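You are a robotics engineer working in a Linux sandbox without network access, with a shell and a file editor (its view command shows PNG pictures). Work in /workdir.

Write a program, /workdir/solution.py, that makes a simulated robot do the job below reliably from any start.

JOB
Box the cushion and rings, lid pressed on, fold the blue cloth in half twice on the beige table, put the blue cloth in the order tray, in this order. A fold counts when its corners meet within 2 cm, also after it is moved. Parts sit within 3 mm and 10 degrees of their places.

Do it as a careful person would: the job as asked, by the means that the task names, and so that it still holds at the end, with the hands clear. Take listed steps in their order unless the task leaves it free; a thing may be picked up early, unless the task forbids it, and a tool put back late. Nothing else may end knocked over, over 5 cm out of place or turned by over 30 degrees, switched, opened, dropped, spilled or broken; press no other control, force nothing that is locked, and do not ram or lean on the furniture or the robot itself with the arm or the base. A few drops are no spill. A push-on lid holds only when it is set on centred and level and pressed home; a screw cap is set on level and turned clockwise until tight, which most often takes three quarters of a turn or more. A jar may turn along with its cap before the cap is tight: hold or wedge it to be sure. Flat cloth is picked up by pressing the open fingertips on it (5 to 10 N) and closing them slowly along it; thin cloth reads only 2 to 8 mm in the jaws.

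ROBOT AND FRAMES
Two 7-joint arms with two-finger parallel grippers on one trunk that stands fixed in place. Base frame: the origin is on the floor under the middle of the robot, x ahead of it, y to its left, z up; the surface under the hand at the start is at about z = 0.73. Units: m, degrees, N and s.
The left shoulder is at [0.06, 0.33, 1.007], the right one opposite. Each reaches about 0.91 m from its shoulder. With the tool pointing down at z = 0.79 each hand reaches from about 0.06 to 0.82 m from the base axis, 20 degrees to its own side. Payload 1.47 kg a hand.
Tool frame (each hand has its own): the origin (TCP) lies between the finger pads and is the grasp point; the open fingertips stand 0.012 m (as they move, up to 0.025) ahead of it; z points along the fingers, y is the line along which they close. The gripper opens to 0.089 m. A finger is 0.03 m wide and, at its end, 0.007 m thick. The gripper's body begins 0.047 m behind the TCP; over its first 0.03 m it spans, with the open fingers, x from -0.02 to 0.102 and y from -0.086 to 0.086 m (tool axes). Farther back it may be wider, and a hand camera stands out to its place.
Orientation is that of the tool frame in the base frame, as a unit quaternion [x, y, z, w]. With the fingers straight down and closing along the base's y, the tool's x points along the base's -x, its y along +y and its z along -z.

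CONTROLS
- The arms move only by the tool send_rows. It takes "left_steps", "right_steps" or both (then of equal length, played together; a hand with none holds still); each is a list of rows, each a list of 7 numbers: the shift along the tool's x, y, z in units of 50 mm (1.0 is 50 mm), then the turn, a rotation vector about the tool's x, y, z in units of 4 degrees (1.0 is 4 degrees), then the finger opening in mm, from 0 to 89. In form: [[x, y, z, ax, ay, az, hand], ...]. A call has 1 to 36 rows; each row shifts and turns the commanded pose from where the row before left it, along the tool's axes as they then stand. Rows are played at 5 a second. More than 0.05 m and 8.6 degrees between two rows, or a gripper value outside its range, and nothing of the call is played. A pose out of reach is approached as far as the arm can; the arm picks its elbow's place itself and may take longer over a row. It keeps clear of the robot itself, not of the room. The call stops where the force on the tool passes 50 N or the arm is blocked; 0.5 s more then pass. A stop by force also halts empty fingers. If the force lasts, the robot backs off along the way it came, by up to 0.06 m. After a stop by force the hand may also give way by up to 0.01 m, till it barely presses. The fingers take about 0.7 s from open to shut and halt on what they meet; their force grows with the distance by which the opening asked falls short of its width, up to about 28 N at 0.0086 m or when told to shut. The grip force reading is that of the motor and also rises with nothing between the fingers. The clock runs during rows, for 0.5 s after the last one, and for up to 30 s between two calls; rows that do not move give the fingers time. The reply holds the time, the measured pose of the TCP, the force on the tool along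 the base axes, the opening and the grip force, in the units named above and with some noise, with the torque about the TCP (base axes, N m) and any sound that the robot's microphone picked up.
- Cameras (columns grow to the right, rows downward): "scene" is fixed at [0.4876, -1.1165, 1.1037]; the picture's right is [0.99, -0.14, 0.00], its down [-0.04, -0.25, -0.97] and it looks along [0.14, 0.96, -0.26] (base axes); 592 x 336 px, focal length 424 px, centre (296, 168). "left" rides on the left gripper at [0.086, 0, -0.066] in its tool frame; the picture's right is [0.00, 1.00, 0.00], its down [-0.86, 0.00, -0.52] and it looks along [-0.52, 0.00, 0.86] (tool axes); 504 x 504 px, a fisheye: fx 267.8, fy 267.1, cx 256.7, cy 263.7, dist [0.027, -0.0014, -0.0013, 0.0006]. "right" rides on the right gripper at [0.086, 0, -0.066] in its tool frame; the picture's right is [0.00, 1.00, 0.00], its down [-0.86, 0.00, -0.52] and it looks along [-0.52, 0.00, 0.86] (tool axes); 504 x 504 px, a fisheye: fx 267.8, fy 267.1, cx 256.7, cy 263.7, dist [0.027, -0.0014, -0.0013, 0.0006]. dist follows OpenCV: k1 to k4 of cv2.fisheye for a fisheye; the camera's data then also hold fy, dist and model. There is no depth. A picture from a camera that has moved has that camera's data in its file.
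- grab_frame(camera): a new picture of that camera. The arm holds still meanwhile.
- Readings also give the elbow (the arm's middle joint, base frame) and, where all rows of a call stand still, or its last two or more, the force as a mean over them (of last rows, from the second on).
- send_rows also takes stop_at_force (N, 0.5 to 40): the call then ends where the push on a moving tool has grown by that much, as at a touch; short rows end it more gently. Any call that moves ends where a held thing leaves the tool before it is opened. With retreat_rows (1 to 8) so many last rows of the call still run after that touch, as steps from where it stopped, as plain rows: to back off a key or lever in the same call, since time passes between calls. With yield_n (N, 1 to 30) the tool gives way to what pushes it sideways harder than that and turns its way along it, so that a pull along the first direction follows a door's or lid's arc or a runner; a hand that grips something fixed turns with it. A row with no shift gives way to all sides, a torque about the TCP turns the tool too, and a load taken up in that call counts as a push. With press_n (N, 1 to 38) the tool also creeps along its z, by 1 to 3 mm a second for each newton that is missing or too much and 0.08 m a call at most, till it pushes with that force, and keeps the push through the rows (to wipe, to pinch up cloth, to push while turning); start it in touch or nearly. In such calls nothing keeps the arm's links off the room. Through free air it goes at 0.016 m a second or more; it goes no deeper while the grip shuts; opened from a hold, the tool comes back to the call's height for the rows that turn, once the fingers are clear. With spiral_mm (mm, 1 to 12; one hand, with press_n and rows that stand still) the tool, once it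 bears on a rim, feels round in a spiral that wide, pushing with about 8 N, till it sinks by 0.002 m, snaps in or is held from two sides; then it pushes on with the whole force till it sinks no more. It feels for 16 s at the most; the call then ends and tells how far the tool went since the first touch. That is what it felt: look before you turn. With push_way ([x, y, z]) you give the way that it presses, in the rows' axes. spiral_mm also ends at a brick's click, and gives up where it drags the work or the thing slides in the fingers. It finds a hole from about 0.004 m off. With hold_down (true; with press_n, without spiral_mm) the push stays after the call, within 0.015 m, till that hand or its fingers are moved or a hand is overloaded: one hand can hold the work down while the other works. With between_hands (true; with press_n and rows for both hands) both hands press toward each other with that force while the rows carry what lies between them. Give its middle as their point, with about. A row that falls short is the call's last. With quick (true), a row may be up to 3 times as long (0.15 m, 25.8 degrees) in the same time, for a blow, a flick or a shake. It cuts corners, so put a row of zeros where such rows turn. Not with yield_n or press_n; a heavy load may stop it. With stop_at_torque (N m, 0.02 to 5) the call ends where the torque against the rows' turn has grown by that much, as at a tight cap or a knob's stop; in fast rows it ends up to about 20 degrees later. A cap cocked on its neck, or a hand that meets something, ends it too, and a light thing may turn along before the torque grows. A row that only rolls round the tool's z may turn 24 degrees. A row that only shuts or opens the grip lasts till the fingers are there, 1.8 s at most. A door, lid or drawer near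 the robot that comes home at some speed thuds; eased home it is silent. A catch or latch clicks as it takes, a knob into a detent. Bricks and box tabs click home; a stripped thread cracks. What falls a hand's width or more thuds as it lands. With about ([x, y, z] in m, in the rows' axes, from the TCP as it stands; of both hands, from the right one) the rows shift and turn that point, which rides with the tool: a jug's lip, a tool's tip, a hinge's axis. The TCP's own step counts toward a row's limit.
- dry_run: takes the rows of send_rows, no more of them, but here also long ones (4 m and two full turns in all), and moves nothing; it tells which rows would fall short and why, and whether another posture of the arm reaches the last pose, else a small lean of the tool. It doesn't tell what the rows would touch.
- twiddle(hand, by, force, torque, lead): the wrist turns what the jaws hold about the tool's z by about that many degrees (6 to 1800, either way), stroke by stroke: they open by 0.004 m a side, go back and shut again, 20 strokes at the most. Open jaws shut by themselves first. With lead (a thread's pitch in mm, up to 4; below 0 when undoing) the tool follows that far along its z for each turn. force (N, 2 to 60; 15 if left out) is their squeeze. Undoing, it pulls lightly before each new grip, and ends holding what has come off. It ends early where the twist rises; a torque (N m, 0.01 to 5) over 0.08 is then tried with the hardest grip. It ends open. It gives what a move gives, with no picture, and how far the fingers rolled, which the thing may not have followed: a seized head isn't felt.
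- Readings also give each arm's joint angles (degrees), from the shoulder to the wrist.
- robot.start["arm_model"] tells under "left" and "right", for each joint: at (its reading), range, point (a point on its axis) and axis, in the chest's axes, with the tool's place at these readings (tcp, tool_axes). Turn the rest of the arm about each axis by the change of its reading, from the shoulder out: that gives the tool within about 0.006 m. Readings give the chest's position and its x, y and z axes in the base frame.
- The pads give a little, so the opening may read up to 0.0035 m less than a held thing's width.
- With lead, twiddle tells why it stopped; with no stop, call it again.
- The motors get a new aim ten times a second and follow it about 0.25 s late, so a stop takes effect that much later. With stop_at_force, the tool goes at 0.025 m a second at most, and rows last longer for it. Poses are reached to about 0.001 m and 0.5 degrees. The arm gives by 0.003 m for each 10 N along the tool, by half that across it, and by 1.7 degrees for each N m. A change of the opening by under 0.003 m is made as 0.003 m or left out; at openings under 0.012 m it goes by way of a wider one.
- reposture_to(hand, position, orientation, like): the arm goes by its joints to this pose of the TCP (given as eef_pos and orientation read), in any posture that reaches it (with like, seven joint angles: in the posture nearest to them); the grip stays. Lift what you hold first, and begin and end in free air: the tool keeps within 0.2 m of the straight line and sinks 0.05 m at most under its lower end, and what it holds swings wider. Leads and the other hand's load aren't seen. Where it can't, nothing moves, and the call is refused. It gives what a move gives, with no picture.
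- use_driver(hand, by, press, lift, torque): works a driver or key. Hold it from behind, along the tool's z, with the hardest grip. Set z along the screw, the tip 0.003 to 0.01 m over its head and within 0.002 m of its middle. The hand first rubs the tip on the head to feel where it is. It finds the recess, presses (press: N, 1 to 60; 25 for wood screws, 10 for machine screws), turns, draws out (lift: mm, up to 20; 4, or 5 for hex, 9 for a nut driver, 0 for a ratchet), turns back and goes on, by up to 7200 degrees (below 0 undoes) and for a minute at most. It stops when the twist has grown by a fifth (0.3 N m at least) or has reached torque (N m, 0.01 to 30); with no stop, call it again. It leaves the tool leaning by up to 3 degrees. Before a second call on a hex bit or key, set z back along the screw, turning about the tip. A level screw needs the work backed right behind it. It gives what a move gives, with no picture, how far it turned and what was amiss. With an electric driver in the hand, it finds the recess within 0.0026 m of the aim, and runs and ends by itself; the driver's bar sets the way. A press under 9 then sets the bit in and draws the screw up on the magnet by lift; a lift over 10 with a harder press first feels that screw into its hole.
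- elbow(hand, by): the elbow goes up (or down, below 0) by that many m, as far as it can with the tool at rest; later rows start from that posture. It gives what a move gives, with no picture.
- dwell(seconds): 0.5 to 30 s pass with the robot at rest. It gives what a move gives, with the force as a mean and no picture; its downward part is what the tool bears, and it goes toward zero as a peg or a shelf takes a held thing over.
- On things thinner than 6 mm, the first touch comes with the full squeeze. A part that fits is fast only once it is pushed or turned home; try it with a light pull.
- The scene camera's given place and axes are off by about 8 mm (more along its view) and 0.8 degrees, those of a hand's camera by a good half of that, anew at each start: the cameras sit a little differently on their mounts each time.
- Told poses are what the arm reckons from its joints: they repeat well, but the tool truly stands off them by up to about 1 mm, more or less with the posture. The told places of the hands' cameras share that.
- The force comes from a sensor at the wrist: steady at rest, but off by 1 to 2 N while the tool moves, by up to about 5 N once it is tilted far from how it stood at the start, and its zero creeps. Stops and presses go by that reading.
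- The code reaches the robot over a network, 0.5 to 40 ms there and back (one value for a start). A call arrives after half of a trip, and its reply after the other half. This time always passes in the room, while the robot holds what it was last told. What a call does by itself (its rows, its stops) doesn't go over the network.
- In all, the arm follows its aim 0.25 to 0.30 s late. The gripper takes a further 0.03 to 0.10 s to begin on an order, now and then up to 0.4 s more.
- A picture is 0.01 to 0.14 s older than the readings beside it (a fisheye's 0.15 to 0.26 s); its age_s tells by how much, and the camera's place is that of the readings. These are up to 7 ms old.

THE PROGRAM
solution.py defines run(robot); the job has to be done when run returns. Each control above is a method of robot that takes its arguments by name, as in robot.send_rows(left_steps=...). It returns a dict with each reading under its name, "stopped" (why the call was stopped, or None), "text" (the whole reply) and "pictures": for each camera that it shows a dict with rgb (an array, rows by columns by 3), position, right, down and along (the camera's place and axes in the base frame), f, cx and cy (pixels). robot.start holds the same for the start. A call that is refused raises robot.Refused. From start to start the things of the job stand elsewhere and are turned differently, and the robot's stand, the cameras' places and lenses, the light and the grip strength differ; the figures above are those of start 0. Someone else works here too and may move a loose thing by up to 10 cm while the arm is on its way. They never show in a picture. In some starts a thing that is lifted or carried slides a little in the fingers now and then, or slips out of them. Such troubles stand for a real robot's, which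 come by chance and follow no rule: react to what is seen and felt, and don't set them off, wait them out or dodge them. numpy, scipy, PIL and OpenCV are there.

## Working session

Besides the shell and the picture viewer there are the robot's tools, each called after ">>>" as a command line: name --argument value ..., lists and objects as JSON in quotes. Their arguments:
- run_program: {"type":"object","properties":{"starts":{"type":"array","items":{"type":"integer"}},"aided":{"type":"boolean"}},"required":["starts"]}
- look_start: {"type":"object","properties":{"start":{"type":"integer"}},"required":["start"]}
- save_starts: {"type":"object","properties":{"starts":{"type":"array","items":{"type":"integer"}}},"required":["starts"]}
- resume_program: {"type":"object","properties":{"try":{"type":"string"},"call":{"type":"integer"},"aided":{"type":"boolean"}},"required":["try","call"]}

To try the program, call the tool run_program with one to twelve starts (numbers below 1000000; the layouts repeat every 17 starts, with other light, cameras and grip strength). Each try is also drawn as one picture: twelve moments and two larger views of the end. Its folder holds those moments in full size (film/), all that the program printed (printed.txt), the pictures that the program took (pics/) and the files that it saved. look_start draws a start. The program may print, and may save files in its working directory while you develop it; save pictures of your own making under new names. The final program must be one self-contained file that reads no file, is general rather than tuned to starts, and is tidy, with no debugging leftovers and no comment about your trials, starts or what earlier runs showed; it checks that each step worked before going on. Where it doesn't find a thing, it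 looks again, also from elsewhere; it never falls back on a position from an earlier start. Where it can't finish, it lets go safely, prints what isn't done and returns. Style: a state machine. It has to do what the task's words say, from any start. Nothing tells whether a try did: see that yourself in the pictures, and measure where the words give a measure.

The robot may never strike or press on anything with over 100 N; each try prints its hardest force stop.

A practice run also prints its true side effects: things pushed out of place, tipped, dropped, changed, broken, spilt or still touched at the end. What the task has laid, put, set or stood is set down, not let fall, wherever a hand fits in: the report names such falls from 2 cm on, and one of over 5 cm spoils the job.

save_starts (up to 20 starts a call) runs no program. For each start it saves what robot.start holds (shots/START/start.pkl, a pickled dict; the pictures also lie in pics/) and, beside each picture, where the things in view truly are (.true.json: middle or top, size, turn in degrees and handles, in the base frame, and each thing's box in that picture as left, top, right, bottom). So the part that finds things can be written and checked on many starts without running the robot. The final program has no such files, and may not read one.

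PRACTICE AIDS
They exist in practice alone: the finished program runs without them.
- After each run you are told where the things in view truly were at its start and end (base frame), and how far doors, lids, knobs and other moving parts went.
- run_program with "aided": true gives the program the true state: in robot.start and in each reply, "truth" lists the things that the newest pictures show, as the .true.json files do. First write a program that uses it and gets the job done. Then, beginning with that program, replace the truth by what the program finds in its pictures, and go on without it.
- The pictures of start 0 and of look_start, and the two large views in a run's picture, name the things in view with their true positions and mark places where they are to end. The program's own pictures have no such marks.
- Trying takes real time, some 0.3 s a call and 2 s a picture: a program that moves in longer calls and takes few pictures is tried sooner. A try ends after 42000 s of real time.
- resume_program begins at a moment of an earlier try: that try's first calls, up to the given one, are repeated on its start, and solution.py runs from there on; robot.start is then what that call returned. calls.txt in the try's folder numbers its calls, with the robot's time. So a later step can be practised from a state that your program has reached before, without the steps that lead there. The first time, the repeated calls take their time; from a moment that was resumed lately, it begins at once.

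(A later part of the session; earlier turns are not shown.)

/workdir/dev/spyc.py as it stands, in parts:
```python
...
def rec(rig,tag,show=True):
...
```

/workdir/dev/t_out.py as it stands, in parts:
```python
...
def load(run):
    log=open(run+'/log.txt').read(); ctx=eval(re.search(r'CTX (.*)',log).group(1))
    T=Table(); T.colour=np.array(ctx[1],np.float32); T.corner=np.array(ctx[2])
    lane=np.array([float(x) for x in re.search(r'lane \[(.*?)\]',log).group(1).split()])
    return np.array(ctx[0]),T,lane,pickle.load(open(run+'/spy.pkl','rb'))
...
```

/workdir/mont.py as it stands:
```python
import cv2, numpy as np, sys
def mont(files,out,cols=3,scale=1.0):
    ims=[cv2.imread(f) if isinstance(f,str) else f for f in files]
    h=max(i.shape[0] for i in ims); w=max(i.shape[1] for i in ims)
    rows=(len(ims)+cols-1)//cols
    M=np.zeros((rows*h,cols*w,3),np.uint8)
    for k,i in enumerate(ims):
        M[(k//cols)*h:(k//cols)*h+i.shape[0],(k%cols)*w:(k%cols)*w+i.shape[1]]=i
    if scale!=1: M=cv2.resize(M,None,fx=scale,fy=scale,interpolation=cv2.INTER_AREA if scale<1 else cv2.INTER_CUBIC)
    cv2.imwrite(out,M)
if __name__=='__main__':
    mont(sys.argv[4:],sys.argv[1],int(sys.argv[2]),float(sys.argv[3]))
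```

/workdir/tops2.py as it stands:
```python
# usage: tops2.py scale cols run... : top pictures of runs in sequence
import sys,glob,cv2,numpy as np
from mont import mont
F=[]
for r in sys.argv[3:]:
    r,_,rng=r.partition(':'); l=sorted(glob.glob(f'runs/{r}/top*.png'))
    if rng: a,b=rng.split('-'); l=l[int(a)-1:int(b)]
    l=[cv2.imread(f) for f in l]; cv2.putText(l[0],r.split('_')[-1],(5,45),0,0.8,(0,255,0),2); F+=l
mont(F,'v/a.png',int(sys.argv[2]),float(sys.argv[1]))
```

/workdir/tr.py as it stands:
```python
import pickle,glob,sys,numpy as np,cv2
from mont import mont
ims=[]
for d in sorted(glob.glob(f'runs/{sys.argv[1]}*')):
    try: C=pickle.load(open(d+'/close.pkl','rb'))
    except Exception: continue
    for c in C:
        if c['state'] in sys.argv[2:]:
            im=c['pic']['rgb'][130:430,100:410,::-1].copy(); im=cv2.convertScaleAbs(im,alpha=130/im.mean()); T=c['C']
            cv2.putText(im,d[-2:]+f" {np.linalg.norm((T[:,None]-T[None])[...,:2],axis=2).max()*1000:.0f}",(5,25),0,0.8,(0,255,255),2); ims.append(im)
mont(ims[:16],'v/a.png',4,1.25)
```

View /workdir/v/a.png

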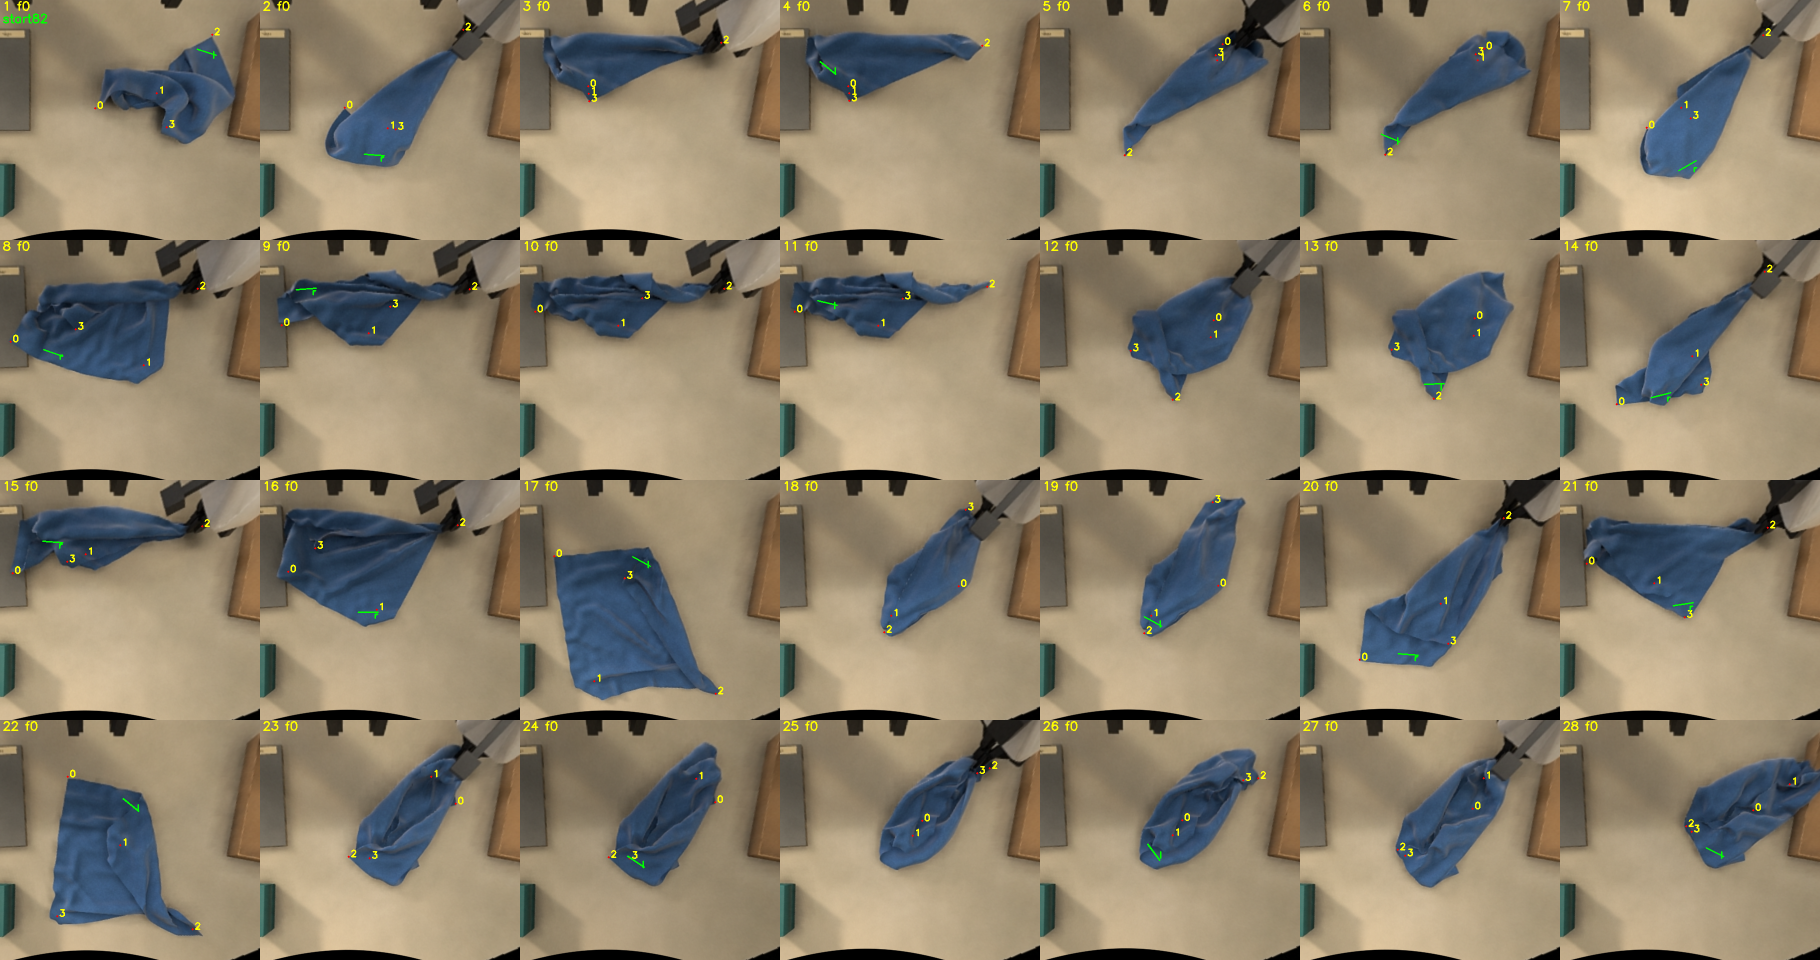

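```bash
cd /workdir && for s in 84 85 88 90 91 92; do echo $s $(ls runs/105_start$s/top*.png | wc -l); done; python3 tops2.py 0.5 7 105_start84:19-32 105_start90:13-26 && echo ok
```

```text
84 39
85 40
88 37
90 37
91 33
92 45
ok
```

View /workdir/v/a.png

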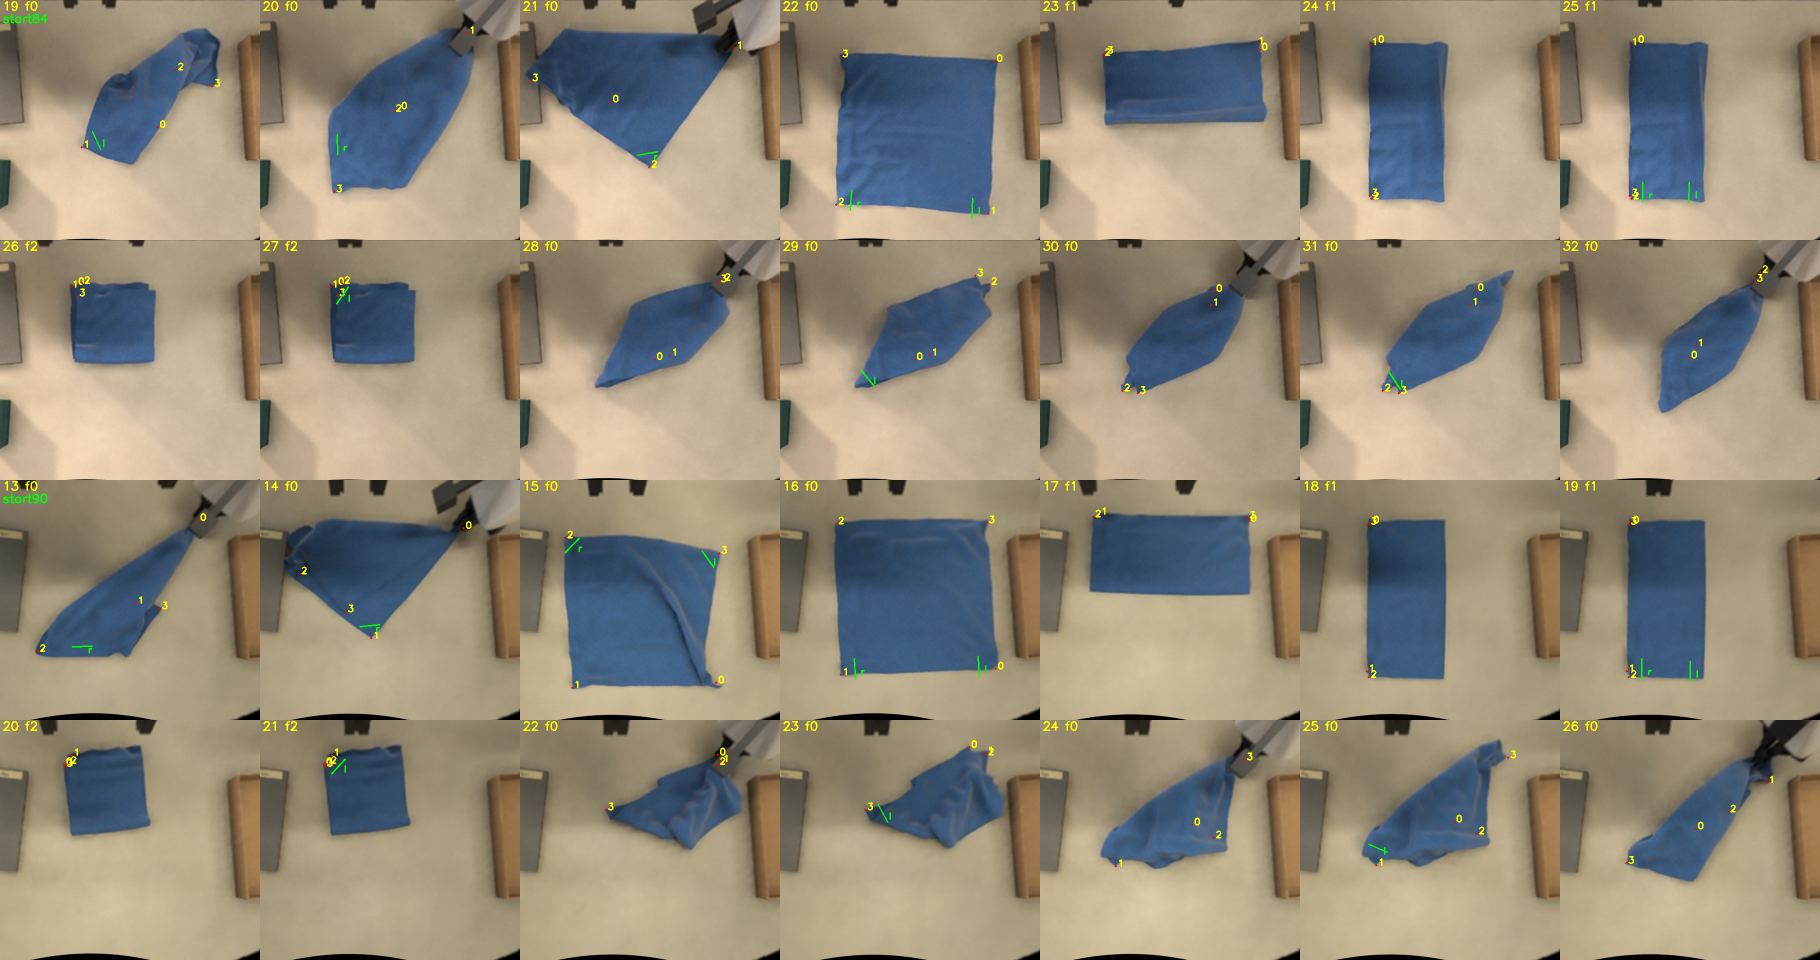

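```bash
cd /workdir && grep -h -E "delive |^deliver|pinch l [0-9.]+mm [0-9]+N$" runs/105_start*/log.txt | cut -c7- | grep -v -E "landed" | head -80
```

```text
r
   delive before   -3,-4,6 -5,4,8 -2,12,7 XY 16 3D 16
   delive pinched  -3,-10,7 -5,-4,14 -6,5,19 XY 15 3D 21
 pinch l 10.0mm 26N
   delive dropped  -8,-9,1 -21,-3,4 -20,1,14 XY 21 3D 24
   delive ironed   -8,-24,0 -36,-18,0 -31,-19,2 XY 40 3D 40
   delive ironed   -11,-24,0 -38,-18,0 -33,-20,2 XY 42 3D 42
   delive ironed   -12,-24,0 -39,-18,0 -34,-20,1 XY 43 3D 43
   delive final    -12,-24,0 -39,-18,0 -34,-20,1 XY 43 3D 43
r
   delive before   5,2,1 -4,16,17 4,6,23 XY 16 3D 24
   delive pinched  2,1,4 -4,11,20 -8,0,30 XY 12 3D 31
 pinch l 7.5mm 26N
   delive dropped  6,-4,3 -6,3,18 2,-8,28 XY 14 3D 29
   delive ironed   2,-8,0 -6,3,15 6,-11,18 XY 18 3D 22
   delive ironed   3,-9,0 -3,1,16 9,-14,16 XY 19 3D 23
   delive ironed   2,-10,0 -2,0,16 9,-15,14 XY 19 3D 22
   delive final    2,-10,0 -2,0,16 9,-15,14 XY 19 3D 22
r
   delive before   -4,3,9 -4,20,18 -2,12,14 XY 20 3D 27
   delive pinched  -2,2,7 -8,19,26 -4,8,30 XY 21 3D 33
 pinch l 6.7mm 15N
   delive dropped  -1,2,17 1,19,39 4,3,38 XY 19 3D 43
   delive ironed   14,-2,3 -13,15,4 -12,3,0 XY 32 3D 32
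   delive ironed   13,-3,3 -14,14,5 -13,1,1 XY 32 3D 32
   delive ironed   13,-4,2 -15,14,5 -13,0,0 XY 33 3D 33
   delive final    13,-4,2 -15,14,5 -13,0,0 XY 33 3D 33
r
   delive before   1,-1,2 -5,9,9 11,9,10 XY 16 3D 17
   delive pinched  -3,-1,5 -9,9,33 -9,8,45 XY 13 3D 47
 pinch l 6.5mm 23N
   delive dropped  1,-4,9 4,2,11 20,-5,38 XY 20 3D 43
   delive ironed   -4,-9,6 -10,-1,10 15,-14,22 XY 28 3D 31
   delive ironed   -4,-7,7 -9,0,12 16,-14,22 XY 29 3D 31
   delive ironed   -3,-10,6 -10,-2,11 15,-16,18 XY 28 3D 29
   delive final    -3,-10,6 -10,-2,11 15,-16,18 XY 28 3D 29
r
   delive before   -5,-2,4 -8,12,7 -2,6,18 XY 14 3D 19
   delive pinched  -2,-1,6 -3,14,9 -9,8,31 XY 15 3D 33
 pinch l 7.3mm 24N
   delive dropped  -3,3,0 -16,13,10 -16,7,25 XY 21 3D 30
   delive ironed   -9,6,0 -19,15,0 -17,8,12 XY 24 3D 24
   delive ironed   -9,5,0 -19,15,0 -16,8,14 XY 24 3D 24
   delive ironed   -10,5,0 -20,16,0 -17,8,14 XY 25 3D 25
   delive final    -10,5,0 -20,16,0 -17,8,14 XY 25 3D 25
r
   delive before   11,15,4 -6,14,16 -2,9,20 XY 18 3D 22
   delive pinched  1,15,9 -3,11,10 -8,14,33 XY 16 3D 37
 pinch l 9.5mm 25N
   delive dropped  0,1,11 -5,1,23 -2,-1,39 XY 5 3D 39
   delive ironed   -4,-2,2 -16,-2,9 -11,-7,27 XY 16 3D 30
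   delive ironed   -4,0,1 -14,1,10 -8,-4,27 XY 14 3D 28
   delive ironed   -4,1,1 -13,-2,4 -15,-5,20 XY 16 3D 26
   delive final    -4,1,1 -13,-2,4 -15,-5,20 XY 16 3D 26
r
   delive before   -1,-4,12 3,4,8 11,2,15 XY 14 3D 18
   delive pinched  -1,-11,27 -7,1,48 1,-7,51 XY 14 3D 52
 pinch l 9.2mm 19N
   delive dropped  -42,1,10 -42,4,14 -39,-1,23 XY 42 3D 45
   delive ironed   -46,5,7 -47,-3,10 -44,-6,23 XY 47 3D 50
   delive ironed   -50,12,7 -48,-1,5 -46,-6,17 XY 51 3D 52
   delive ironed   -50,13,6 -47,-3,3 -46,-7,16 XY 51 3D 52
   delive final    -50,13,6 -47,-3,3 -46,-7,16 XY 51 3D 52
r
   delive before   -6,-6,7 -6,-4,8 -4,0,12 XY 8 3D 13
   delive pinched  5,5,28 5,5,30 4,2,36 XY 7 3D 36
 pinch l 6.8mm 6N
   delive dropped  2,-2,9 -2,-1,10 0,-4,22 XY 4 3D 22
   delive ironed   2,-7,10 -4,-9,2 -5,-12,11 XY 13 3D 17
   delive ironed   1,-7,9 -4,-11,2 -5,-13,12 XY 14 3D 19
   delive ironed   -3,-1,1 -5,-10,0 -4,-13,8 XY 13 3D 16
   delive final    -3,-1,1 -5,-10,0 -4,-13,8 XY 13 3D 16
```

```bash
cd /workdir && python3 tr.py 105 square0 && cp v/a.png v/b.png; python3 tr.py 105 tray1; cat f2.py; python3 f2.py 105
```

```text
import pickle,glob,sys,numpy as np,re
for run in sys.argv[1:]:
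  for d in sorted(glob.glob(f'runs/{run}*')):
    try: R=pickle.load(open(d+'/rec.pkl','rb'))
    except Exception as e: continue
    L=open(d+'/log.txt').read()
    for i,r in enumerate(R):
        if r['state']=='second_fold' and r['tag']=='pinched':
            b=R[i-1]; o=[r['pairs'][0][0]]+[p[1] for p in r['pairs']]
            S=[x for x in R[i:i+8] if x['state']=='second_fold']
            ld=[x for x in S if x['tag']=='landed']; dr=[x for x in S if x['tag']=='dropped']; ir=[x for x in S if x['tag']=='ironed']
            if not ir: continue
            m=re.search(rf"{r['t']:.1f} pinch l (\S+)mm \S+ r (\S+)mm",L); w=m.group(1)+'/'+m.group(2) if m else ''
            mm=lambda v:','.join(f'{x*1000:.0f}' for x in v)
            T=r['tips']['right']; ld=ld[0]; TL=ld['tips']['right']; e=ir[min(1,len(ir)-1)]['C']
            print(f"{d[5:8]}_{d.split('start')[1]:3}{w:9} flap L3 {mm(b['C'][o[2],:1]-T[:1])} L4 {mm(b['C'][o[3],:1]-T[:1])} slid {mm((r['C']-b['C'])[o[0],:2]):6} held L3 {mm(r['C'][o[2]]-T):11} L4 {mm(r['C'][o[3]]-T):11} land L3 {mm(ld['C'][o[2]]-TL):11} L4 {mm(ld['C'][o[3]]-TL):11} end-tips L1 {mm((e[o[0]]-TL)[:2]):8} L3 {mm((e[o[2]]-TL)[:2]):8} L4 {mm((e[o[3]]-TL)[:2])}")
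105_83 4.0/4.0   flap L3 28 L4 37 slid 3,6    held L3 3,-15,28    L4 0,-16,12    land L3 -6,-15,27   L4 -4,-16,12   end-tips L1 -43,-41  L3 -48,-38  L4 -48,-28
105_83 3.5/4.0   flap L3 41 L4 39 slid 7,6    held L3 2,-21,11    L4 1,-27,3     land L3 -1,-22,12   L4 1,-27,3     end-tips L1 -54,-37  L3 -59,-21  L4 -49,-33
105_84 8.1/3.1   flap L3 41 L4 42 slid 3,5    held L3 3,-9,16     L4 2,-19,7     land L3 -3,-10,15   L4 -1,-20,6    end-tips L1 -41,-42  L3 -45,-24  L4 -43,-30
105_84 3.6/3.1   flap L3 38 L4 32 slid 3,2    held L3 4,-7,30     L4 2,-25,15    land L3 -6,-7,30    L4 -3,-25,16   end-tips L1 -47,-26  L3 -49,-14  L4 -24,-24
105_85 5.3/3.6   flap L3 38 L4 37 slid 4,3    held L3 3,-29,4     L4 3,-30,1     land L3 1,-29,6     L4 2,-30,2     end-tips L1 -60,-28  L3 -65,-20  L4 -44,-28
105_85 4.8/3.2   flap L3 36 L4 31 slid 4,1    held L3 2,-23,13    L4 0,-24,1     land L3 -3,-22,14   L4 -1,-23,2    end-tips L1 -47,-29  L3 -49,-19  L4 -30,-23
105_86 4.3/8.9   flap L3 37 L4 39 slid 4,1    held L3 13,-18,15   L4 3,-27,5     land L3 6,-19,18    L4 -0,-24,2    end-tips L1 -44,-34  L3 -53,-23  L4 -48,-27
105_87 4.5/3.5   flap L3 41 L4 40 slid 6,2    held L3 4,-26,8     L4 3,-28,1     land L3 -0,-25,14   L4 1,-28,7     end-tips L1 -48,-40  L3 -53,-27  L4 -52,-32
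105_88 10.1/9.6  flap L3 41 L4 33 slid 1,2    held L3 7,-17,-4    L4 5,-22,-6    land L3 8,-16,-9    L4 44,25,-13   end-tips L1 -242,-15 L3 31,-9    L4 59,23
105_90 10.5/9.2  flap L3 34 L4 39 slid 3,2    held L3 5,-18,20    L4 7,-25,-2    land L3 -3,-15,23   L4 7,-27,4     end-tips L1 -39,-36  L3 -35,-33  L4 -28,-33
105_90 3.5/4.7   flap L3 30 L4 42 slid 4,2    held L3 5,-17,31    L4 2,-23,5     land L3 -6,-11,34   L4 -0,-22,9    end-tips L1 -42,-41  L3 -64,-27  L4 -48,-33
105_91 3.6/4.0   flap L3 36 L4 39 slid 3,7    held L3 1,-11,10    L4 2,-16,10    land L3 -1,-10,10   L4 -0,-15,11   end-tips L1 -53,-38  L3 -63,-17  L4 -56,-24
105_92 4.7/5.5   flap L3 41 L4 41 slid 4,5    held L3 4,-19,15    L4 2,-24,8     land L3 -2,-19,15   L4 -1,-24,7    end-tips L1 -43,-47  L3 -54,-32  L4 -51,-28
105_93 5.6/7.5   flap L3 38 L4 37 slid 3,4    held L3 4,-26,3     L4 8,-21,-1    land L3 2,-26,5     L4 10,-18,-7   end-tips L1 -50,-21  L3 -55,-27  L4 -53,-23
```

View /workdir/v/b.png

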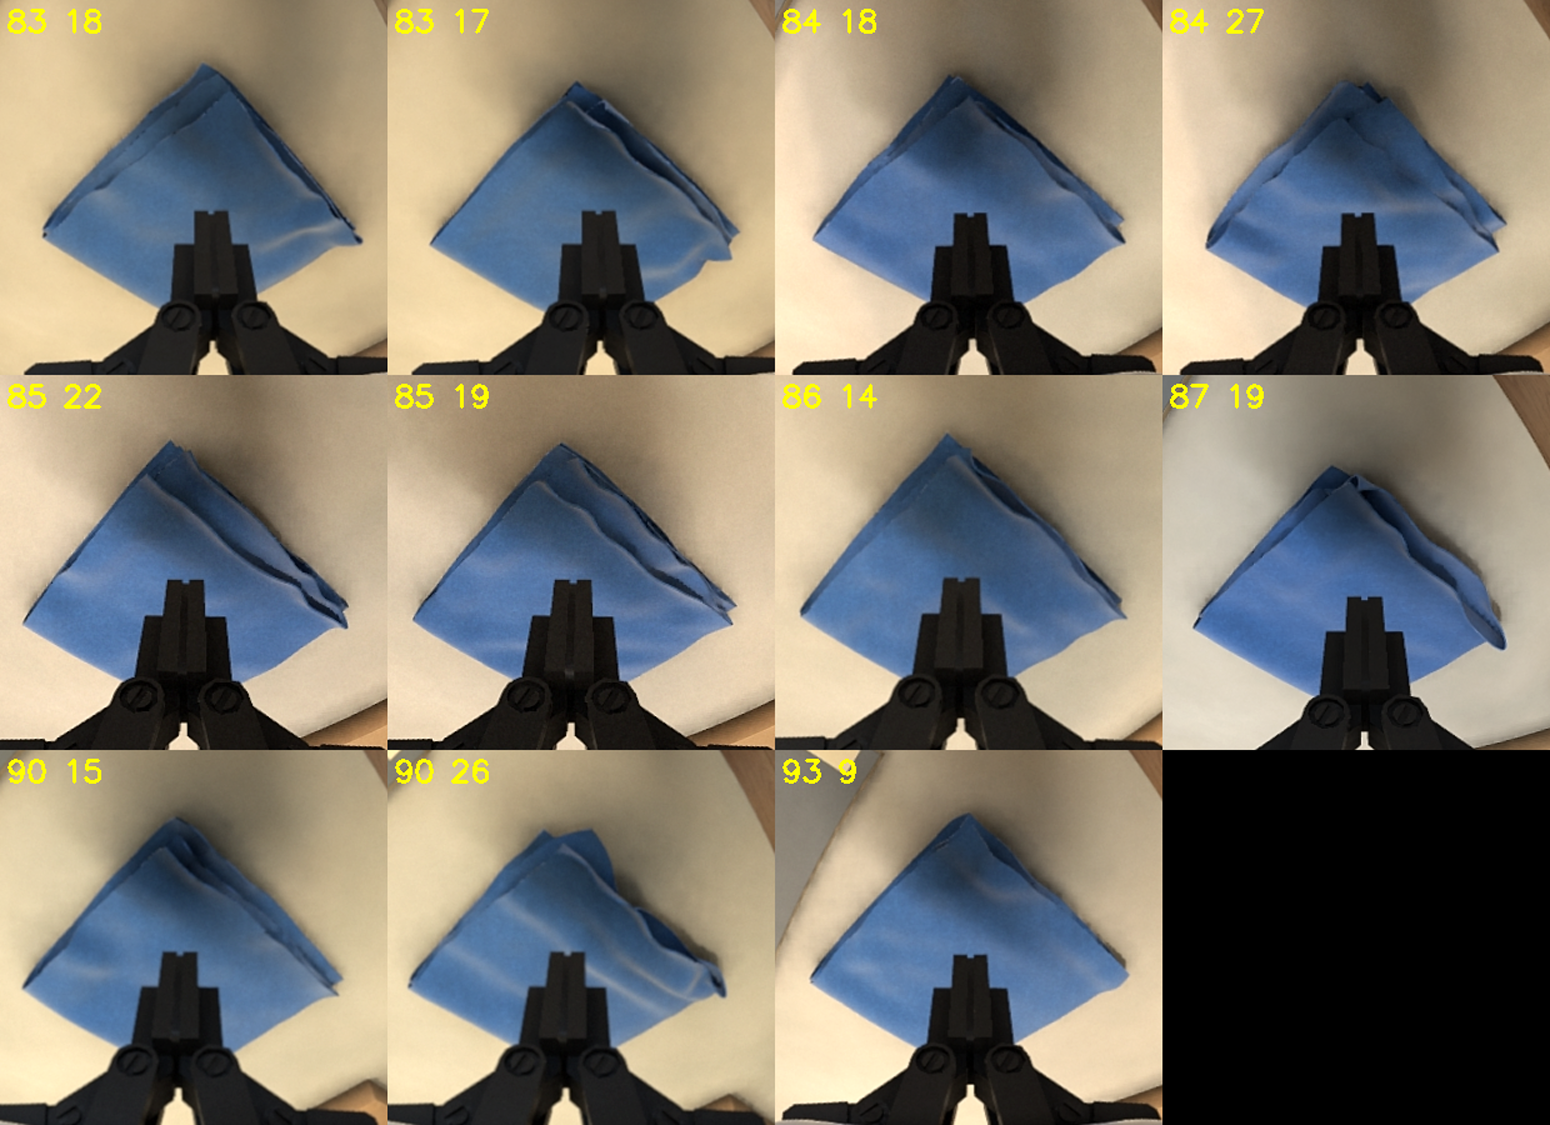

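```bash
cd /workdir && cat an2.py; for r in 067 069 074 075 080 087 092; do python3 an2.py $r; done; grep -n -A32 "def deliver" dev/folding_v4.py
```

```text
import sys,glob,pickle,re,numpy as np
mm=lambda v:(np.asarray(v)*1000).round().astype(int).tolist()
for d in sorted(glob.glob(f'runs/{sys.argv[1]}*')):
    try: R=pickle.load(open(d+'/rec.pkl','rb'))
    except: continue
    l=re.search(r'lane \[(.*?)\] tray \[(.*?)\] \[(.*?)\] (\S+)',open(d+'/log.txt').read())
    D={}
    for r in R:
        if r['state']=='deliver': D.setdefault(r['tag'],r)
    if 'landed' not in D:
        if l: print(d[-2:],l.group(2),l.group(4))
        continue
    out=[]; P=D['before']['pairs']
    for k in ('pinched','landed'):
        r=D[k]; v=(r['tips']['left']-r['C'].mean(0))[:2]; a=np.arctan2(v[1],v[0]); u=np.array([np.cos(a),np.sin(a)]); w=np.array([-u[1],u[0]])
        out.append((np.degrees(a),np.linalg.norm(v),np.array([[(r['C'][b]-r['C'][c])[:2]@u,(r['C'][b]-r['C'][c])[:2]@w,(r['C'][b]-r['C'][c])[2]] for c,b in P]),r['tips']['left'][:2]))
    print(d[-2:],l.group(2),l.group(4),f"turn {out[0][0]:.0f}->{out[1][0]:.0f} len {mm(out[0][1])}->{mm(out[1][1])} from {out[0][3].round(2)} shift(along,across,z)",mm(out[1][2]-out[0][2]))
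t3 0.381 0.445 80.0
34 0.436 0.354 77.4 turn 41->120 len 173->178 from [ 0.49 -0.03] shift(along,across,z) [[4, -5, 2], [5, -8, 0], [6, -8, -1]]
35 0.42  0.433 16.5
36 0.476 0.527 63.8 turn 56->114 len 166->172 from [0.48 0.15] shift(along,across,z) [[6, -3, -1], [4, 1, 4], [8, -4, 3]]
37 0.382 0.451 80.5 turn 43->124 len 178->177 from [0.47 0.11] shift(along,across,z) [[8, -8, -1], [13, -8, -4], [13, -8, -2]]
38 0.43  0.498 73.3 turn 42->115 len 176->179 from [0.48 0.13] shift(along,across,z) [[6, -9, 6], [10, -18, -3], [12, -18, 1]]
39 0.539 0.475 4.3 turn 44->134 len 185->188 from [0.5  0.12] shift(along,across,z) [[5, -6, 1], [8, -12, -2], [9, -10, -1]]
40 0.436 0.418 58.0
41 0.441 0.497 75.4 turn 45->121 len 192->195 from [0.45 0.09] shift(along,across,z) [[-4, 5, -1], [4, -1, -1], [-1, -2, -1]]
42 0.539 0.442 66.9 turn 50->110 len 184->187 from [0.51 0.09] shift(along,across,z) [[0, -3, 3], [6, -7, -5], [5, -6, -4]]
44 0.388 0.489 85.9 turn 46->134 len 165->171 from [0.45 0.1 ] shift(along,across,z) [[22, -3, 4], [32, 3, 7], [28, 5, 1]]
t3 0.381 0.445 80.0 turn 47->124 len 186->189 from [0.42 0.14] shift(along,across,z) [[1, -5, 0], [4, -2, 0], [2, 2, -1]]
t3 0.381 0.445 80.0 turn 47->123 len 181->170 from [0.42 0.14] shift(along,across,z) [[-4, -14, 0], [3, -10, -2], [-4, 4, -10]]
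46 0.415 0.271 64.0 turn 36->111 len 179->183 from [ 0.46 -0.1 ] shift(along,across,z) [[1, -4, -2], [2, -4, 6], [2, -4, 6]]
47 0.411 0.538 68.2
49 0.433 0.504 0.0 turn 41->132 len 177->181 from [0.47 0.12] shift(along,across,z) [[-5, 12, 6], [4, -4, -1], [2, -3, 0]]
50 0.444 0.492 4.3
51 0.43  0.353 77.2 turn 43->115 len 182->185 from [0.47 0.01] shift(along,across,z) [[0, -8, -1], [4, -12, -5], [4, -8, -2]]
52 0.417 0.443 16.3 turn 44->157 len 181->179 from [0.46 0.07] shift(along,across,z) [[3, 2, 2], [7, 0, 7], [2, 5, 4]]
54 0.376 0.444 80.3 turn 51->123 len 180->182 from [0.46 0.13] shift(along,across,z) [[7, -10, 1], [12, -11, 4], [11, -12, -1]]
55 0.427 0.497 73.1 turn 43->123 len 178->181 from [0.47 0.12] shift(along,across,z) [[2, 0, 0], [6, -2, -2], [5, -2, 1]]
56 0.533 0.476 4.7 turn 44->133 len 186->189 from [0.51 0.12] shift(along,across,z) [[3, 0, -2], [5, -5, 1], [3, -4, 3]]
57 0.449 0.421 57.9
37 0.382 0.451 80.5 turn 45->133 len 180->181 from [0.47 0.11] shift(along,across,z) [[8, -8, -2], [11, -17, -3], [9, -12, -6]]
52 0.417 0.443 16.3 turn 42->144 len 174->177 from [0.47 0.09] shift(along,across,z) [[6, 0, 0], [8, 1, -6], [8, -1, -12]]
534:    def deliver(self):
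535-        """Pinches the corner where the creases meet, and draws the cloth low over a corner of the tray."""
536-        corner, outward = Quad(self.outline).corner(2)
537-        self.find_tray()
538-        tray = self.cell.tray
539-        ahead = direction(nearest_angle(tray.yaw + 45, 110, 90))
540-        place, gate = corner - 0.027 * direction(outward), tray.middle - 0.22 * ahead
541-        self.pinch({"left": place}, {"left": outward}, 89, 4)
542-        track = [at(xy, TABLE_Z + 0.015)
543-                 for xy in curve(place, place + 0.07 * direction(outward), gate - 0.07 * ahead, gate)]
544-        track += [at(tray.middle + along * ahead, TABLE_Z + height) for along, height in self.TRAY_TRACK]
545-        path, tail = [], place - 0.1 * direction(outward)
546-        for tips in track:
547-            tail = tips[:2] + 0.1 * unit(tail - tips[:2])
548-            path.append(reaching("left", tips, heading(tips[:2] - tail)))
549-        self.go({"left": path}, step=0.018, rest=1)
550-        self.check_holds()
551-        self.drop()
552-        return "inspect"
553-
554-    def inspect(self):
555-        self.outline = Outline(self.find_tray(), self.cell.tray.middle)
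556-        if not self.outline.found or self.cell.tray.distance(self.outline.rim).max() > -0.002 \
557-                or not Quad(self.outline).measures(0.153, 0.153, 0.025, 0.02):
558-            raise Trouble("the cloth does not lie folded in the tray")
559-        return "done"
```

```bash
cd /workdir && cat dev/motion.py
```

```text
import cv2
import numpy as np
from scipy import ndimage
from scipy.optimize import least_squares
from scipy.spatial.transform import Rotation
from scipy.stats import theilslopes

# --------------------------------------------------------------------------
# Geometry
# --------------------------------------------------------------------------

UP = np.array([0.0, 0.0, 1.0])
TABLE_Z = 0.73
SHOULDER_Z = 1.007
SHOULDER = {"left": np.array([0.06, 0.33]), "right": np.array([0.06, -0.33])}


def rotation(vector):
    return Rotation.from_rotvec(vector).as_matrix()


def rotvec(matrix):
    return Rotation.from_matrix(matrix).as_rotvec()


def turn_z(degrees):
    return rotation(np.radians(degrees) * UP)


def unit(vector):
    vector = np.asarray(vector, float)
    return vector / (np.linalg.norm(vector) + 1e-12)


def heading(vector):
    return float(np.degrees(np.arctan2(vector[1], vector[0])))


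def direction(degrees):
    return np.array([np.cos(np.radians(degrees)), np.sin(np.radians(degrees))])


def nearest_angle(angle, to, period=360.0):
    return angle + period * np.round((to - angle) / period)


def at(xy, z):
    return np.array([xy[0], xy[1], z], float)


def tip_reach(opening):
    """How far the fingertips stand ahead of the TCP at this opening (m)."""
    return float(np.interp(opening, [0.0, 0.02, 0.04, 0.055, 0.07, 0.089],
                           [0.0250, 0.0250, 0.0238, 0.0217, 0.0184, 0.012]))


class Pose:
    """A tool pose: the TCP, the wrist's unwrapped yaw and a lean off the vertical.

    At yaw 180 the camera is on the side away from the robot and the wrist is
    in the middle of its range. The lean is a rotation vector in the base frame.
    """

    FLIP = np.diag([-1.0, 1.0, -1.0])

    def __init__(self, p, yaw, lean=(0.0, 0.0, 0.0)):
        self.p = np.array(p, float)
        self.yaw = float(yaw)
        self.lean = np.array(lean, float)

    @property
    def R(self):
        return rotation(self.lean) @ turn_z(self.yaw) @ self.FLIP

    @classmethod
    def of(cls, p, R, yaw_near):
        axis = np.cross(-UP, R[:, 2])
        lean = unit(axis) * np.arctan2(np.linalg.norm(axis), -R[2, 2])
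        level = rotation(-lean) @ R @ cls.FLIP
        return cls(p, nearest_angle(heading(level[:, 0]), yaw_near), lean)

    def shifted(self, by):
        return Pose(self.p + by, self.yaw, self.lean)

    def at_height(self, z):
        return Pose(at(self.p, z), self.yaw, self.lean)

    def toward(self, other, share):
        return Pose(self.p + share * (other.p - self.p),
                    self.yaw + share * (other.yaw - self.yaw),
                    self.lean + share * (other.lean - self.lean))


def mid_yaw(hand, xy):
    """The yaw at which this hand's wrist is in the middle of its range."""
    return 180.0 + heading(np.asarray(xy)[:2] - SHOULDER[hand])


def in_reach(hand, pose, farthest=0.635):
    """Whether the wrist would be neither too near the shoulder nor too far from it."""
    along = pose.R[:, 2]
    wrist = pose.p - 0.247 * along - at(SHOULDER[hand], SHOULDER_Z)
    wrist -= 0.076 * unit(wrist - (wrist @ along) * along)
    return 0.108 < np.linalg.norm(wrist) < farthest


# --------------------------------------------------------------------------
# Motion
# --------------------------------------------------------------------------

class Trouble(Exception):
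    """A step did not work; the state machine decides what comes next."""


class Rig:
    """The two arms, driven by poses in the base frame."""

    def __init__(self, robot):
        self.robot = robot
        self.reading = robot.start
        self.short = False
        self.sounds = ""
        self.jaw = {hand: 0.0 if self.squeeze(hand) > 3 else min(89.0, 1000 * self.width(hand)) for hand in SHOULDER}

    def pose(self, hand):
        p = self.reading[hand + "_eef_pos"]
        R = Rotation.from_quat(self.reading[hand + "_orientation"]).as_matrix()
        roll = self.reading[hand + "_joint angles"][6]
        return Pose.of(p, R, mid_yaw(hand, p) + (roll if hand == "left" else -roll))

    def width(self, hand):
        return self.reading[hand + "_grip_width"]

    def squeeze(self, hand):
        return self.reading[hand + "_grasp_force"]

    def force(self, hand):
        return np.array(self.reading.get(hand + "_mean force", self.reading[hand + "_contact_force"]))

    @property
    def stopped(self):
        return bool(self.reading["stopped"])

    def send(self, rows, **options):
        steps = {hand + "_steps": [[float(v) for v in row] for row in rows[hand]] for hand in rows}
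        self.reading = self.robot.send_rows(**steps, **options)
        self.short = any("out of reach" in key for key in self.reading)
        self.sounds += str(self.reading.get("heard", ""))
        for hand in rows:
            self.jaw[hand] = rows[hand][-1][6]
        return not (self.stopped or self.short)

    def sample(self, paths, step, turn):
        """Cuts the hands' paths into poses that lie a row apart."""
        now = {hand: self.pose(hand) for hand in paths}
        poses = {hand: [] for hand in paths}
        for goals in zip(*paths.values()):
            goals = dict(zip(paths, goals))
            count = 1
            for hand, goal in goals.items():
                angle = np.hypot(goal.yaw - now[hand].yaw,
                                 np.degrees(np.linalg.norm(goal.lean - now[hand].lean)))
                count = max(count, np.linalg.norm(goal.p - now[hand].p) / step, angle / turn)
            count = int(np.ceil(count))
            for hand, goal in goals.items():
                poses[hand] += [now[hand].toward(goal, (i + 1) / count) for i in range(count)]
            now = goals
        return poses

    def rows(self, hand, poses, jaw=None):
        jaw = self.jaw[hand] if jaw is None else jaw
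        rows, last = [], self.pose(hand)
        for pose in poses:
            R = last.R
            rows.append([*(R.T @ (pose.p - last.p) / 0.05),
                         *(np.degrees(rotvec(R.T @ pose.R)) / 4), jaw])
            last = pose
        return rows

    def follow(self, paths, jaw=None, step=0.045, turn=8.0, rest=0, **options):
        """Plays a list of poses for each hand; False if it was stopped or fell short."""
        poses = self.sample(paths, step, turn)
        for hand in poses:
            poses[hand] += poses[hand][-1:] * rest
        for first in range(0, len(next(iter(poses.values()))), 36):
            rows = {hand: self.rows(hand, poses[hand][first:first + 36], jaw) for hand in poses}
            if not self.send(rows, **options):
                return False
        return True

    def move(self, hand, *poses, **options):
        return self.follow({hand: list(poses)}, **options)

    def unwind(self, hand):
        """Brings an arm whose elbow has swung aside back upright; the hand has to be high up."""
        joints, now = self.reading[hand + "_joint angles"], self.pose(hand)
        if abs(joints[2]) < 50:
            return
        aim = heading(now.p[:2] - SHOULDER[hand]) * (1 if hand == "right" else -1)
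        roll = (now.yaw - mid_yaw(hand, now.p)) * (1 if hand == "left" else -1)
        try:
            self.reading = self.robot.reposture_to(
                hand=hand, position=now.p.tolist(), orientation=Rotation.from_matrix(now.R).as_quat().tolist(),
                like=[aim, 0.0, 0.0, joints[3], 0.0, joints[5], float(np.clip(roll, -170, 170))])
        except self.robot.Refused:
            pass

    def lift_elbow(self, hand):
        """Brings the elbow back over the line from shoulder to hand if it has swung aside."""
        elbow = np.array(self.reading[hand + "_elbow"])[:2] - SHOULDER[hand]
        if abs(elbow @ direction(heading(self.pose(hand).p[:2] - SHOULDER[hand]) + 90)) > 0.08:
            self.reading = self.robot.elbow(hand=hand, by=0.3)

    def set_jaws(self, hands, opening, rows=1, **options):
        """Takes the jaws of these hands to an opening (mm) in so many rows."""
        return self.send({hand: [[0, 0, 0, 0, 0, 0, value] for value in
                                 np.linspace(self.jaw[hand], opening, rows + 1)[1:]]
                          for hand in hands}, **options)

    def press(self, hands, force, rows, **options):
        """Pushes along the tools with this force for so many rows."""
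        return self.send({hand: [[0, 0, 0, 0, 0, 0, self.jaw[hand]]] * rows for hand in hands},
                         press_n=force, **options)

    def shut(self, hand, opening=0.0):
        """Shuts the jaws towards an opening (mm), again if they stall with a weak grip."""
        for _ in range(3):
            self.set_jaws([hand], opening)
            if self.squeeze(hand) > 14 or 1000 * self.width(hand) < opening + 1:
                return
            self.set_jaws([hand], min(89.0, 1000 * self.width(hand) + 4))

    def picture(self, camera):
        self.frame = self.robot.grab_frame(camera=camera)
        return self.frame["pictures"][camera]
```

```bash
cd /workdir && cat > dl3.py <<'E'
import sys,glob,pickle,numpy as np
mm=lambda v:(np.asarray(v)*1000).round().astype(int).tolist()
for run in sys.argv[1:]:
  for d in sorted(glob.glob(f'runs/{run}*')):
    try: R=pickle.load(open(d+'/rec.pkl','rb'))
    except: continue
    s=''
    for r in R:
        if r['state']=='deliver':
            C=r['C']; s+=f" {r['tag']} {mm(np.linalg.norm((C[:,None]-C[None])[...,:2],axis=2).max())}/{mm(np.linalg.norm((C[:,None]-C[None]),axis=2).max())}"
    if s: print(d[5:],s)
E
python3 dl3.py 037 038 039 066 069 080; grep -n -A32 "def deliver" dev/folding_old.py; cat dev/q15.py; grep -h "lane \[" runs/105*/log.txt | cut -c8-120
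```

```text
038_start3  before 24/26 pinched 24/26 hang 52/58 let_go 26/27
039_start0  before 37/37 pinched 35/35 hang 43/45 laid 34/34 let_go 34/35
039_start1  before 26/26 pinched 26/26 hang 178/190 laid 199/200 let_go 207/207
039_start12  before 30/30 pinched 30/31 hang 134/146 laid 175/175 let_go 175/175
039_start15  before 20/21 pinched 19/20 hang 30/36 laid 24/25 before 23/25 pinched 26/28 hang 56/63 laid 60/62 before 26/33 pinched 26/34 hang 180/193 laid 214/214
039_start16  before 45/45 pinched 45/45 hang 66/68 laid 83/83
039_start4  before 41/41 pinched 39/39 hang 150/163 laid 202/202 let_go 202/202
066_start3  before 9/13 final 52/52
069_start34  before 18/24 pinched 18/26 landed 20/26 dropped 22/28 final 22/28
069_start36  before 25/25 pinched 25/25 landed 29/32 dropped 30/32 final 30/32
069_start37  before 23/24 pinched 26/26 landed 26/27 dropped 26/26 final 26/26
069_start38  before 24/29 pinched 26/31 landed 21/22 dropped 21/22 final 21/22
069_start39  before 30/32 pinched 28/32 landed 18/23 dropped 18/23 final 18/23
069_start41  before 18/23 pinched 15/24 landed 15/20 dropped 15/20 final 15/20 before 25/28 pinched 25/28 landed 26/26 dropped 25/25 final 25/25
069_start42  before 13/17 pinched 13/15 landed 18/18 dropped 17/18 final 17/18
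069_start44  before 30/37 pinched 30/34 landed 8/22 dropped 9/24 final 9/24
080_start46  before 16/20 pinched 20/21 landed 16/21 dropped 18/23 final 18/23
080_start49  before 30/31 pinched 30/31 landed 28/28 dropped 28/28 final 28/28
080_start51  before 17/19 pinched 19/20 landed 23/23 dropped 22/22 final 22/22
080_start52  before 45/46 pinched 55/56 landed 58/59 dropped 57/58 final 57/58
080_start54  before 41/43 pinched 42/45 landed 44/46 dropped 44/46 final 44/46
080_start55  before 26/27 pinched 32/32 landed 32/32 dropped 31/31 final 31/31
080_start56  before 47/47 pinched 54/54 landed 52/52 dropped 52/52 final 52/52
395:    def deliver(self):
396-        """Lifts the folded cloth by its last crease, and trails it into the tray."""
397-        quad = Quad(self.outline)
398-        self.find_tray()
399-        self.scoop(quad.middles[2], heading(quad.corners[2] - quad.corners[3]))
400-        way = nearest_angle(self.cell.tray.yaw, 90, 90)
401-        self.lay_doubled(self.cell.tray.middle + 0.055 * direction(way), way, {"left": way - 90}, 25, rim=0.028)
402-        return "inspect"
403-
404-    def inspect(self):
405-        self.outline = Outline(self.find_tray(), self.cell.tray.middle)
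406-        if not self.outline.found or self.cell.tray.distance(self.outline.rim).max() > -0.002 \
407-                or not Quad(self.outline).measures(0.157, 0.157, 0.02):
408-            raise Trouble("the cloth does not lie folded in the tray")
409-        return "done"
def run(robot):
    job=restore(robot); self=F=job.folding; rig=F.rig; H='left'
    def pics(t,h='left'):
        rig.picture(h); SH.append(cv2.resize(SPY['pics'][-1][2]['rgb'][60:400,60:450,::-1],(390,340))); SH[-1]=cv2.convertScaleAbs(SH[-1],alpha=1.5); label(t)
    def show(t,way):
        C=truth(rig); o=LAST['order']; M=np.array([direction(way-90),direction(way)])
        print(f'{t:8}',*[','.join(map(str,mm([*M@(C[k]-C[o[0]])[:2],C[k,2]-C[o[0],2]]))) for k in o[1:]],'z0',mm(C[o[0],2]-0.73),'XY',mm(max(np.linalg.norm((a-b)[:2]) for a in C for b in C)),'3D',mm(max(np.linalg.norm(a-b) for a in C for b in C)))
    try:
        LAST['state']='deliver'; rec(rig,'before',False); LAST['state']=''
        F.outline=F.observe(); Q=Quad(F.outline); out=heading(Q.corners[2]-Q.corners[3])+90; show('before',out)
        F.withdraw({'right':Cell.PARK['right']}); tray=F.cell.tray; way=nearest_angle(tray.yaw,90,90); ahead=direction(way)
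        op,h=[(40,0.055),(40,0.07)][VAR]
        place=Q.middles[2]-(op/2000-0.004)*direction(out)
        F.pinch({H:place},{H:out+90},op,7,sweep=out+180,cant=7); pics('pinched'); show('pinched',out)
        P=lambda s,z:reaching(H,at(tray.middle+s*ahead,TABLE_Z+z),way+90)
        F.go({H:[P(-0.19,0.03),P(-0.15,h)]},step=0.015,rest=1); pics('near'); show('near',way)
        for s in (-0.09,-0.04,0.01):
            F.go({H:[P(s,h)]},step=0.015,rest=1); pics(f'{s}'); show(f'{s}',way)
        F.go({H:[P(0.06,0.018)]},step=0.015,rest=1); pics('laid'); show('laid',way); F.drop(); show('dropped',way)
        try: F.inspect()
        finally: top(F,0.15)
    except Trouble as e: print('TROUBLE',e)
    finally: sheet(); finish()
find_lane lane [0.337 0.12 ] tray [0.436 0.456] [0.12 0.12] 79.4 true [0.432, 0.451, 0.734] 80.0
find_lane lane [0.33  0.147] tray [0.443 0.504] [0.122 0.119] 0.0 true [0.435, 0.5, 0.734] 0.0
find_lane lane [0.33  0.163] tray [0.443 0.504] [0.119 0.117] 4.4 true [0.443, 0.501, 0.734] 4.0
find_lane lane [0.33  0.021] tray [0.428 0.356] [0.118 0.118] 77.3 true [0.431, 0.35, 0.734] 77.0
find_lane lane [0.33  0.082] tray [0.417 0.433] [0.118 0.117] 16.4 true [0.419, 0.434, 0.734] 17.0
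find_lane lane [0.378 0.17 ] tray [0.478 0.537] [0.122 0.121] 63.9 true [0.48, 0.528, 0.734] 64.0
find_lane lane [0.33  0.129] tray [0.382 0.446] [0.121 0.12 ] 81.0 true [0.382, 0.446, 0.734] 80.0
find_lane lane [0.382 0.148] tray [0.539 0.471] [0.119 0.118] 3.8 true [0.535, 0.469, 0.734] 4.0
find_lane lane [0.332 0.07 ] tray [0.447 0.418] [0.117 0.117] 58.1 true [0.442, 0.418, 0.734] 58.0
find_lane lane [0.33  0.128] tray [0.443 0.496] [0.12 0.12] 74.9 true [0.44, 0.492, 0.734] 75.0
find_lane lane [0.381 0.11 ] tray [0.526 0.447] [0.119 0.119] 67.0 true [0.529, 0.445, 0.734] 67.0
```

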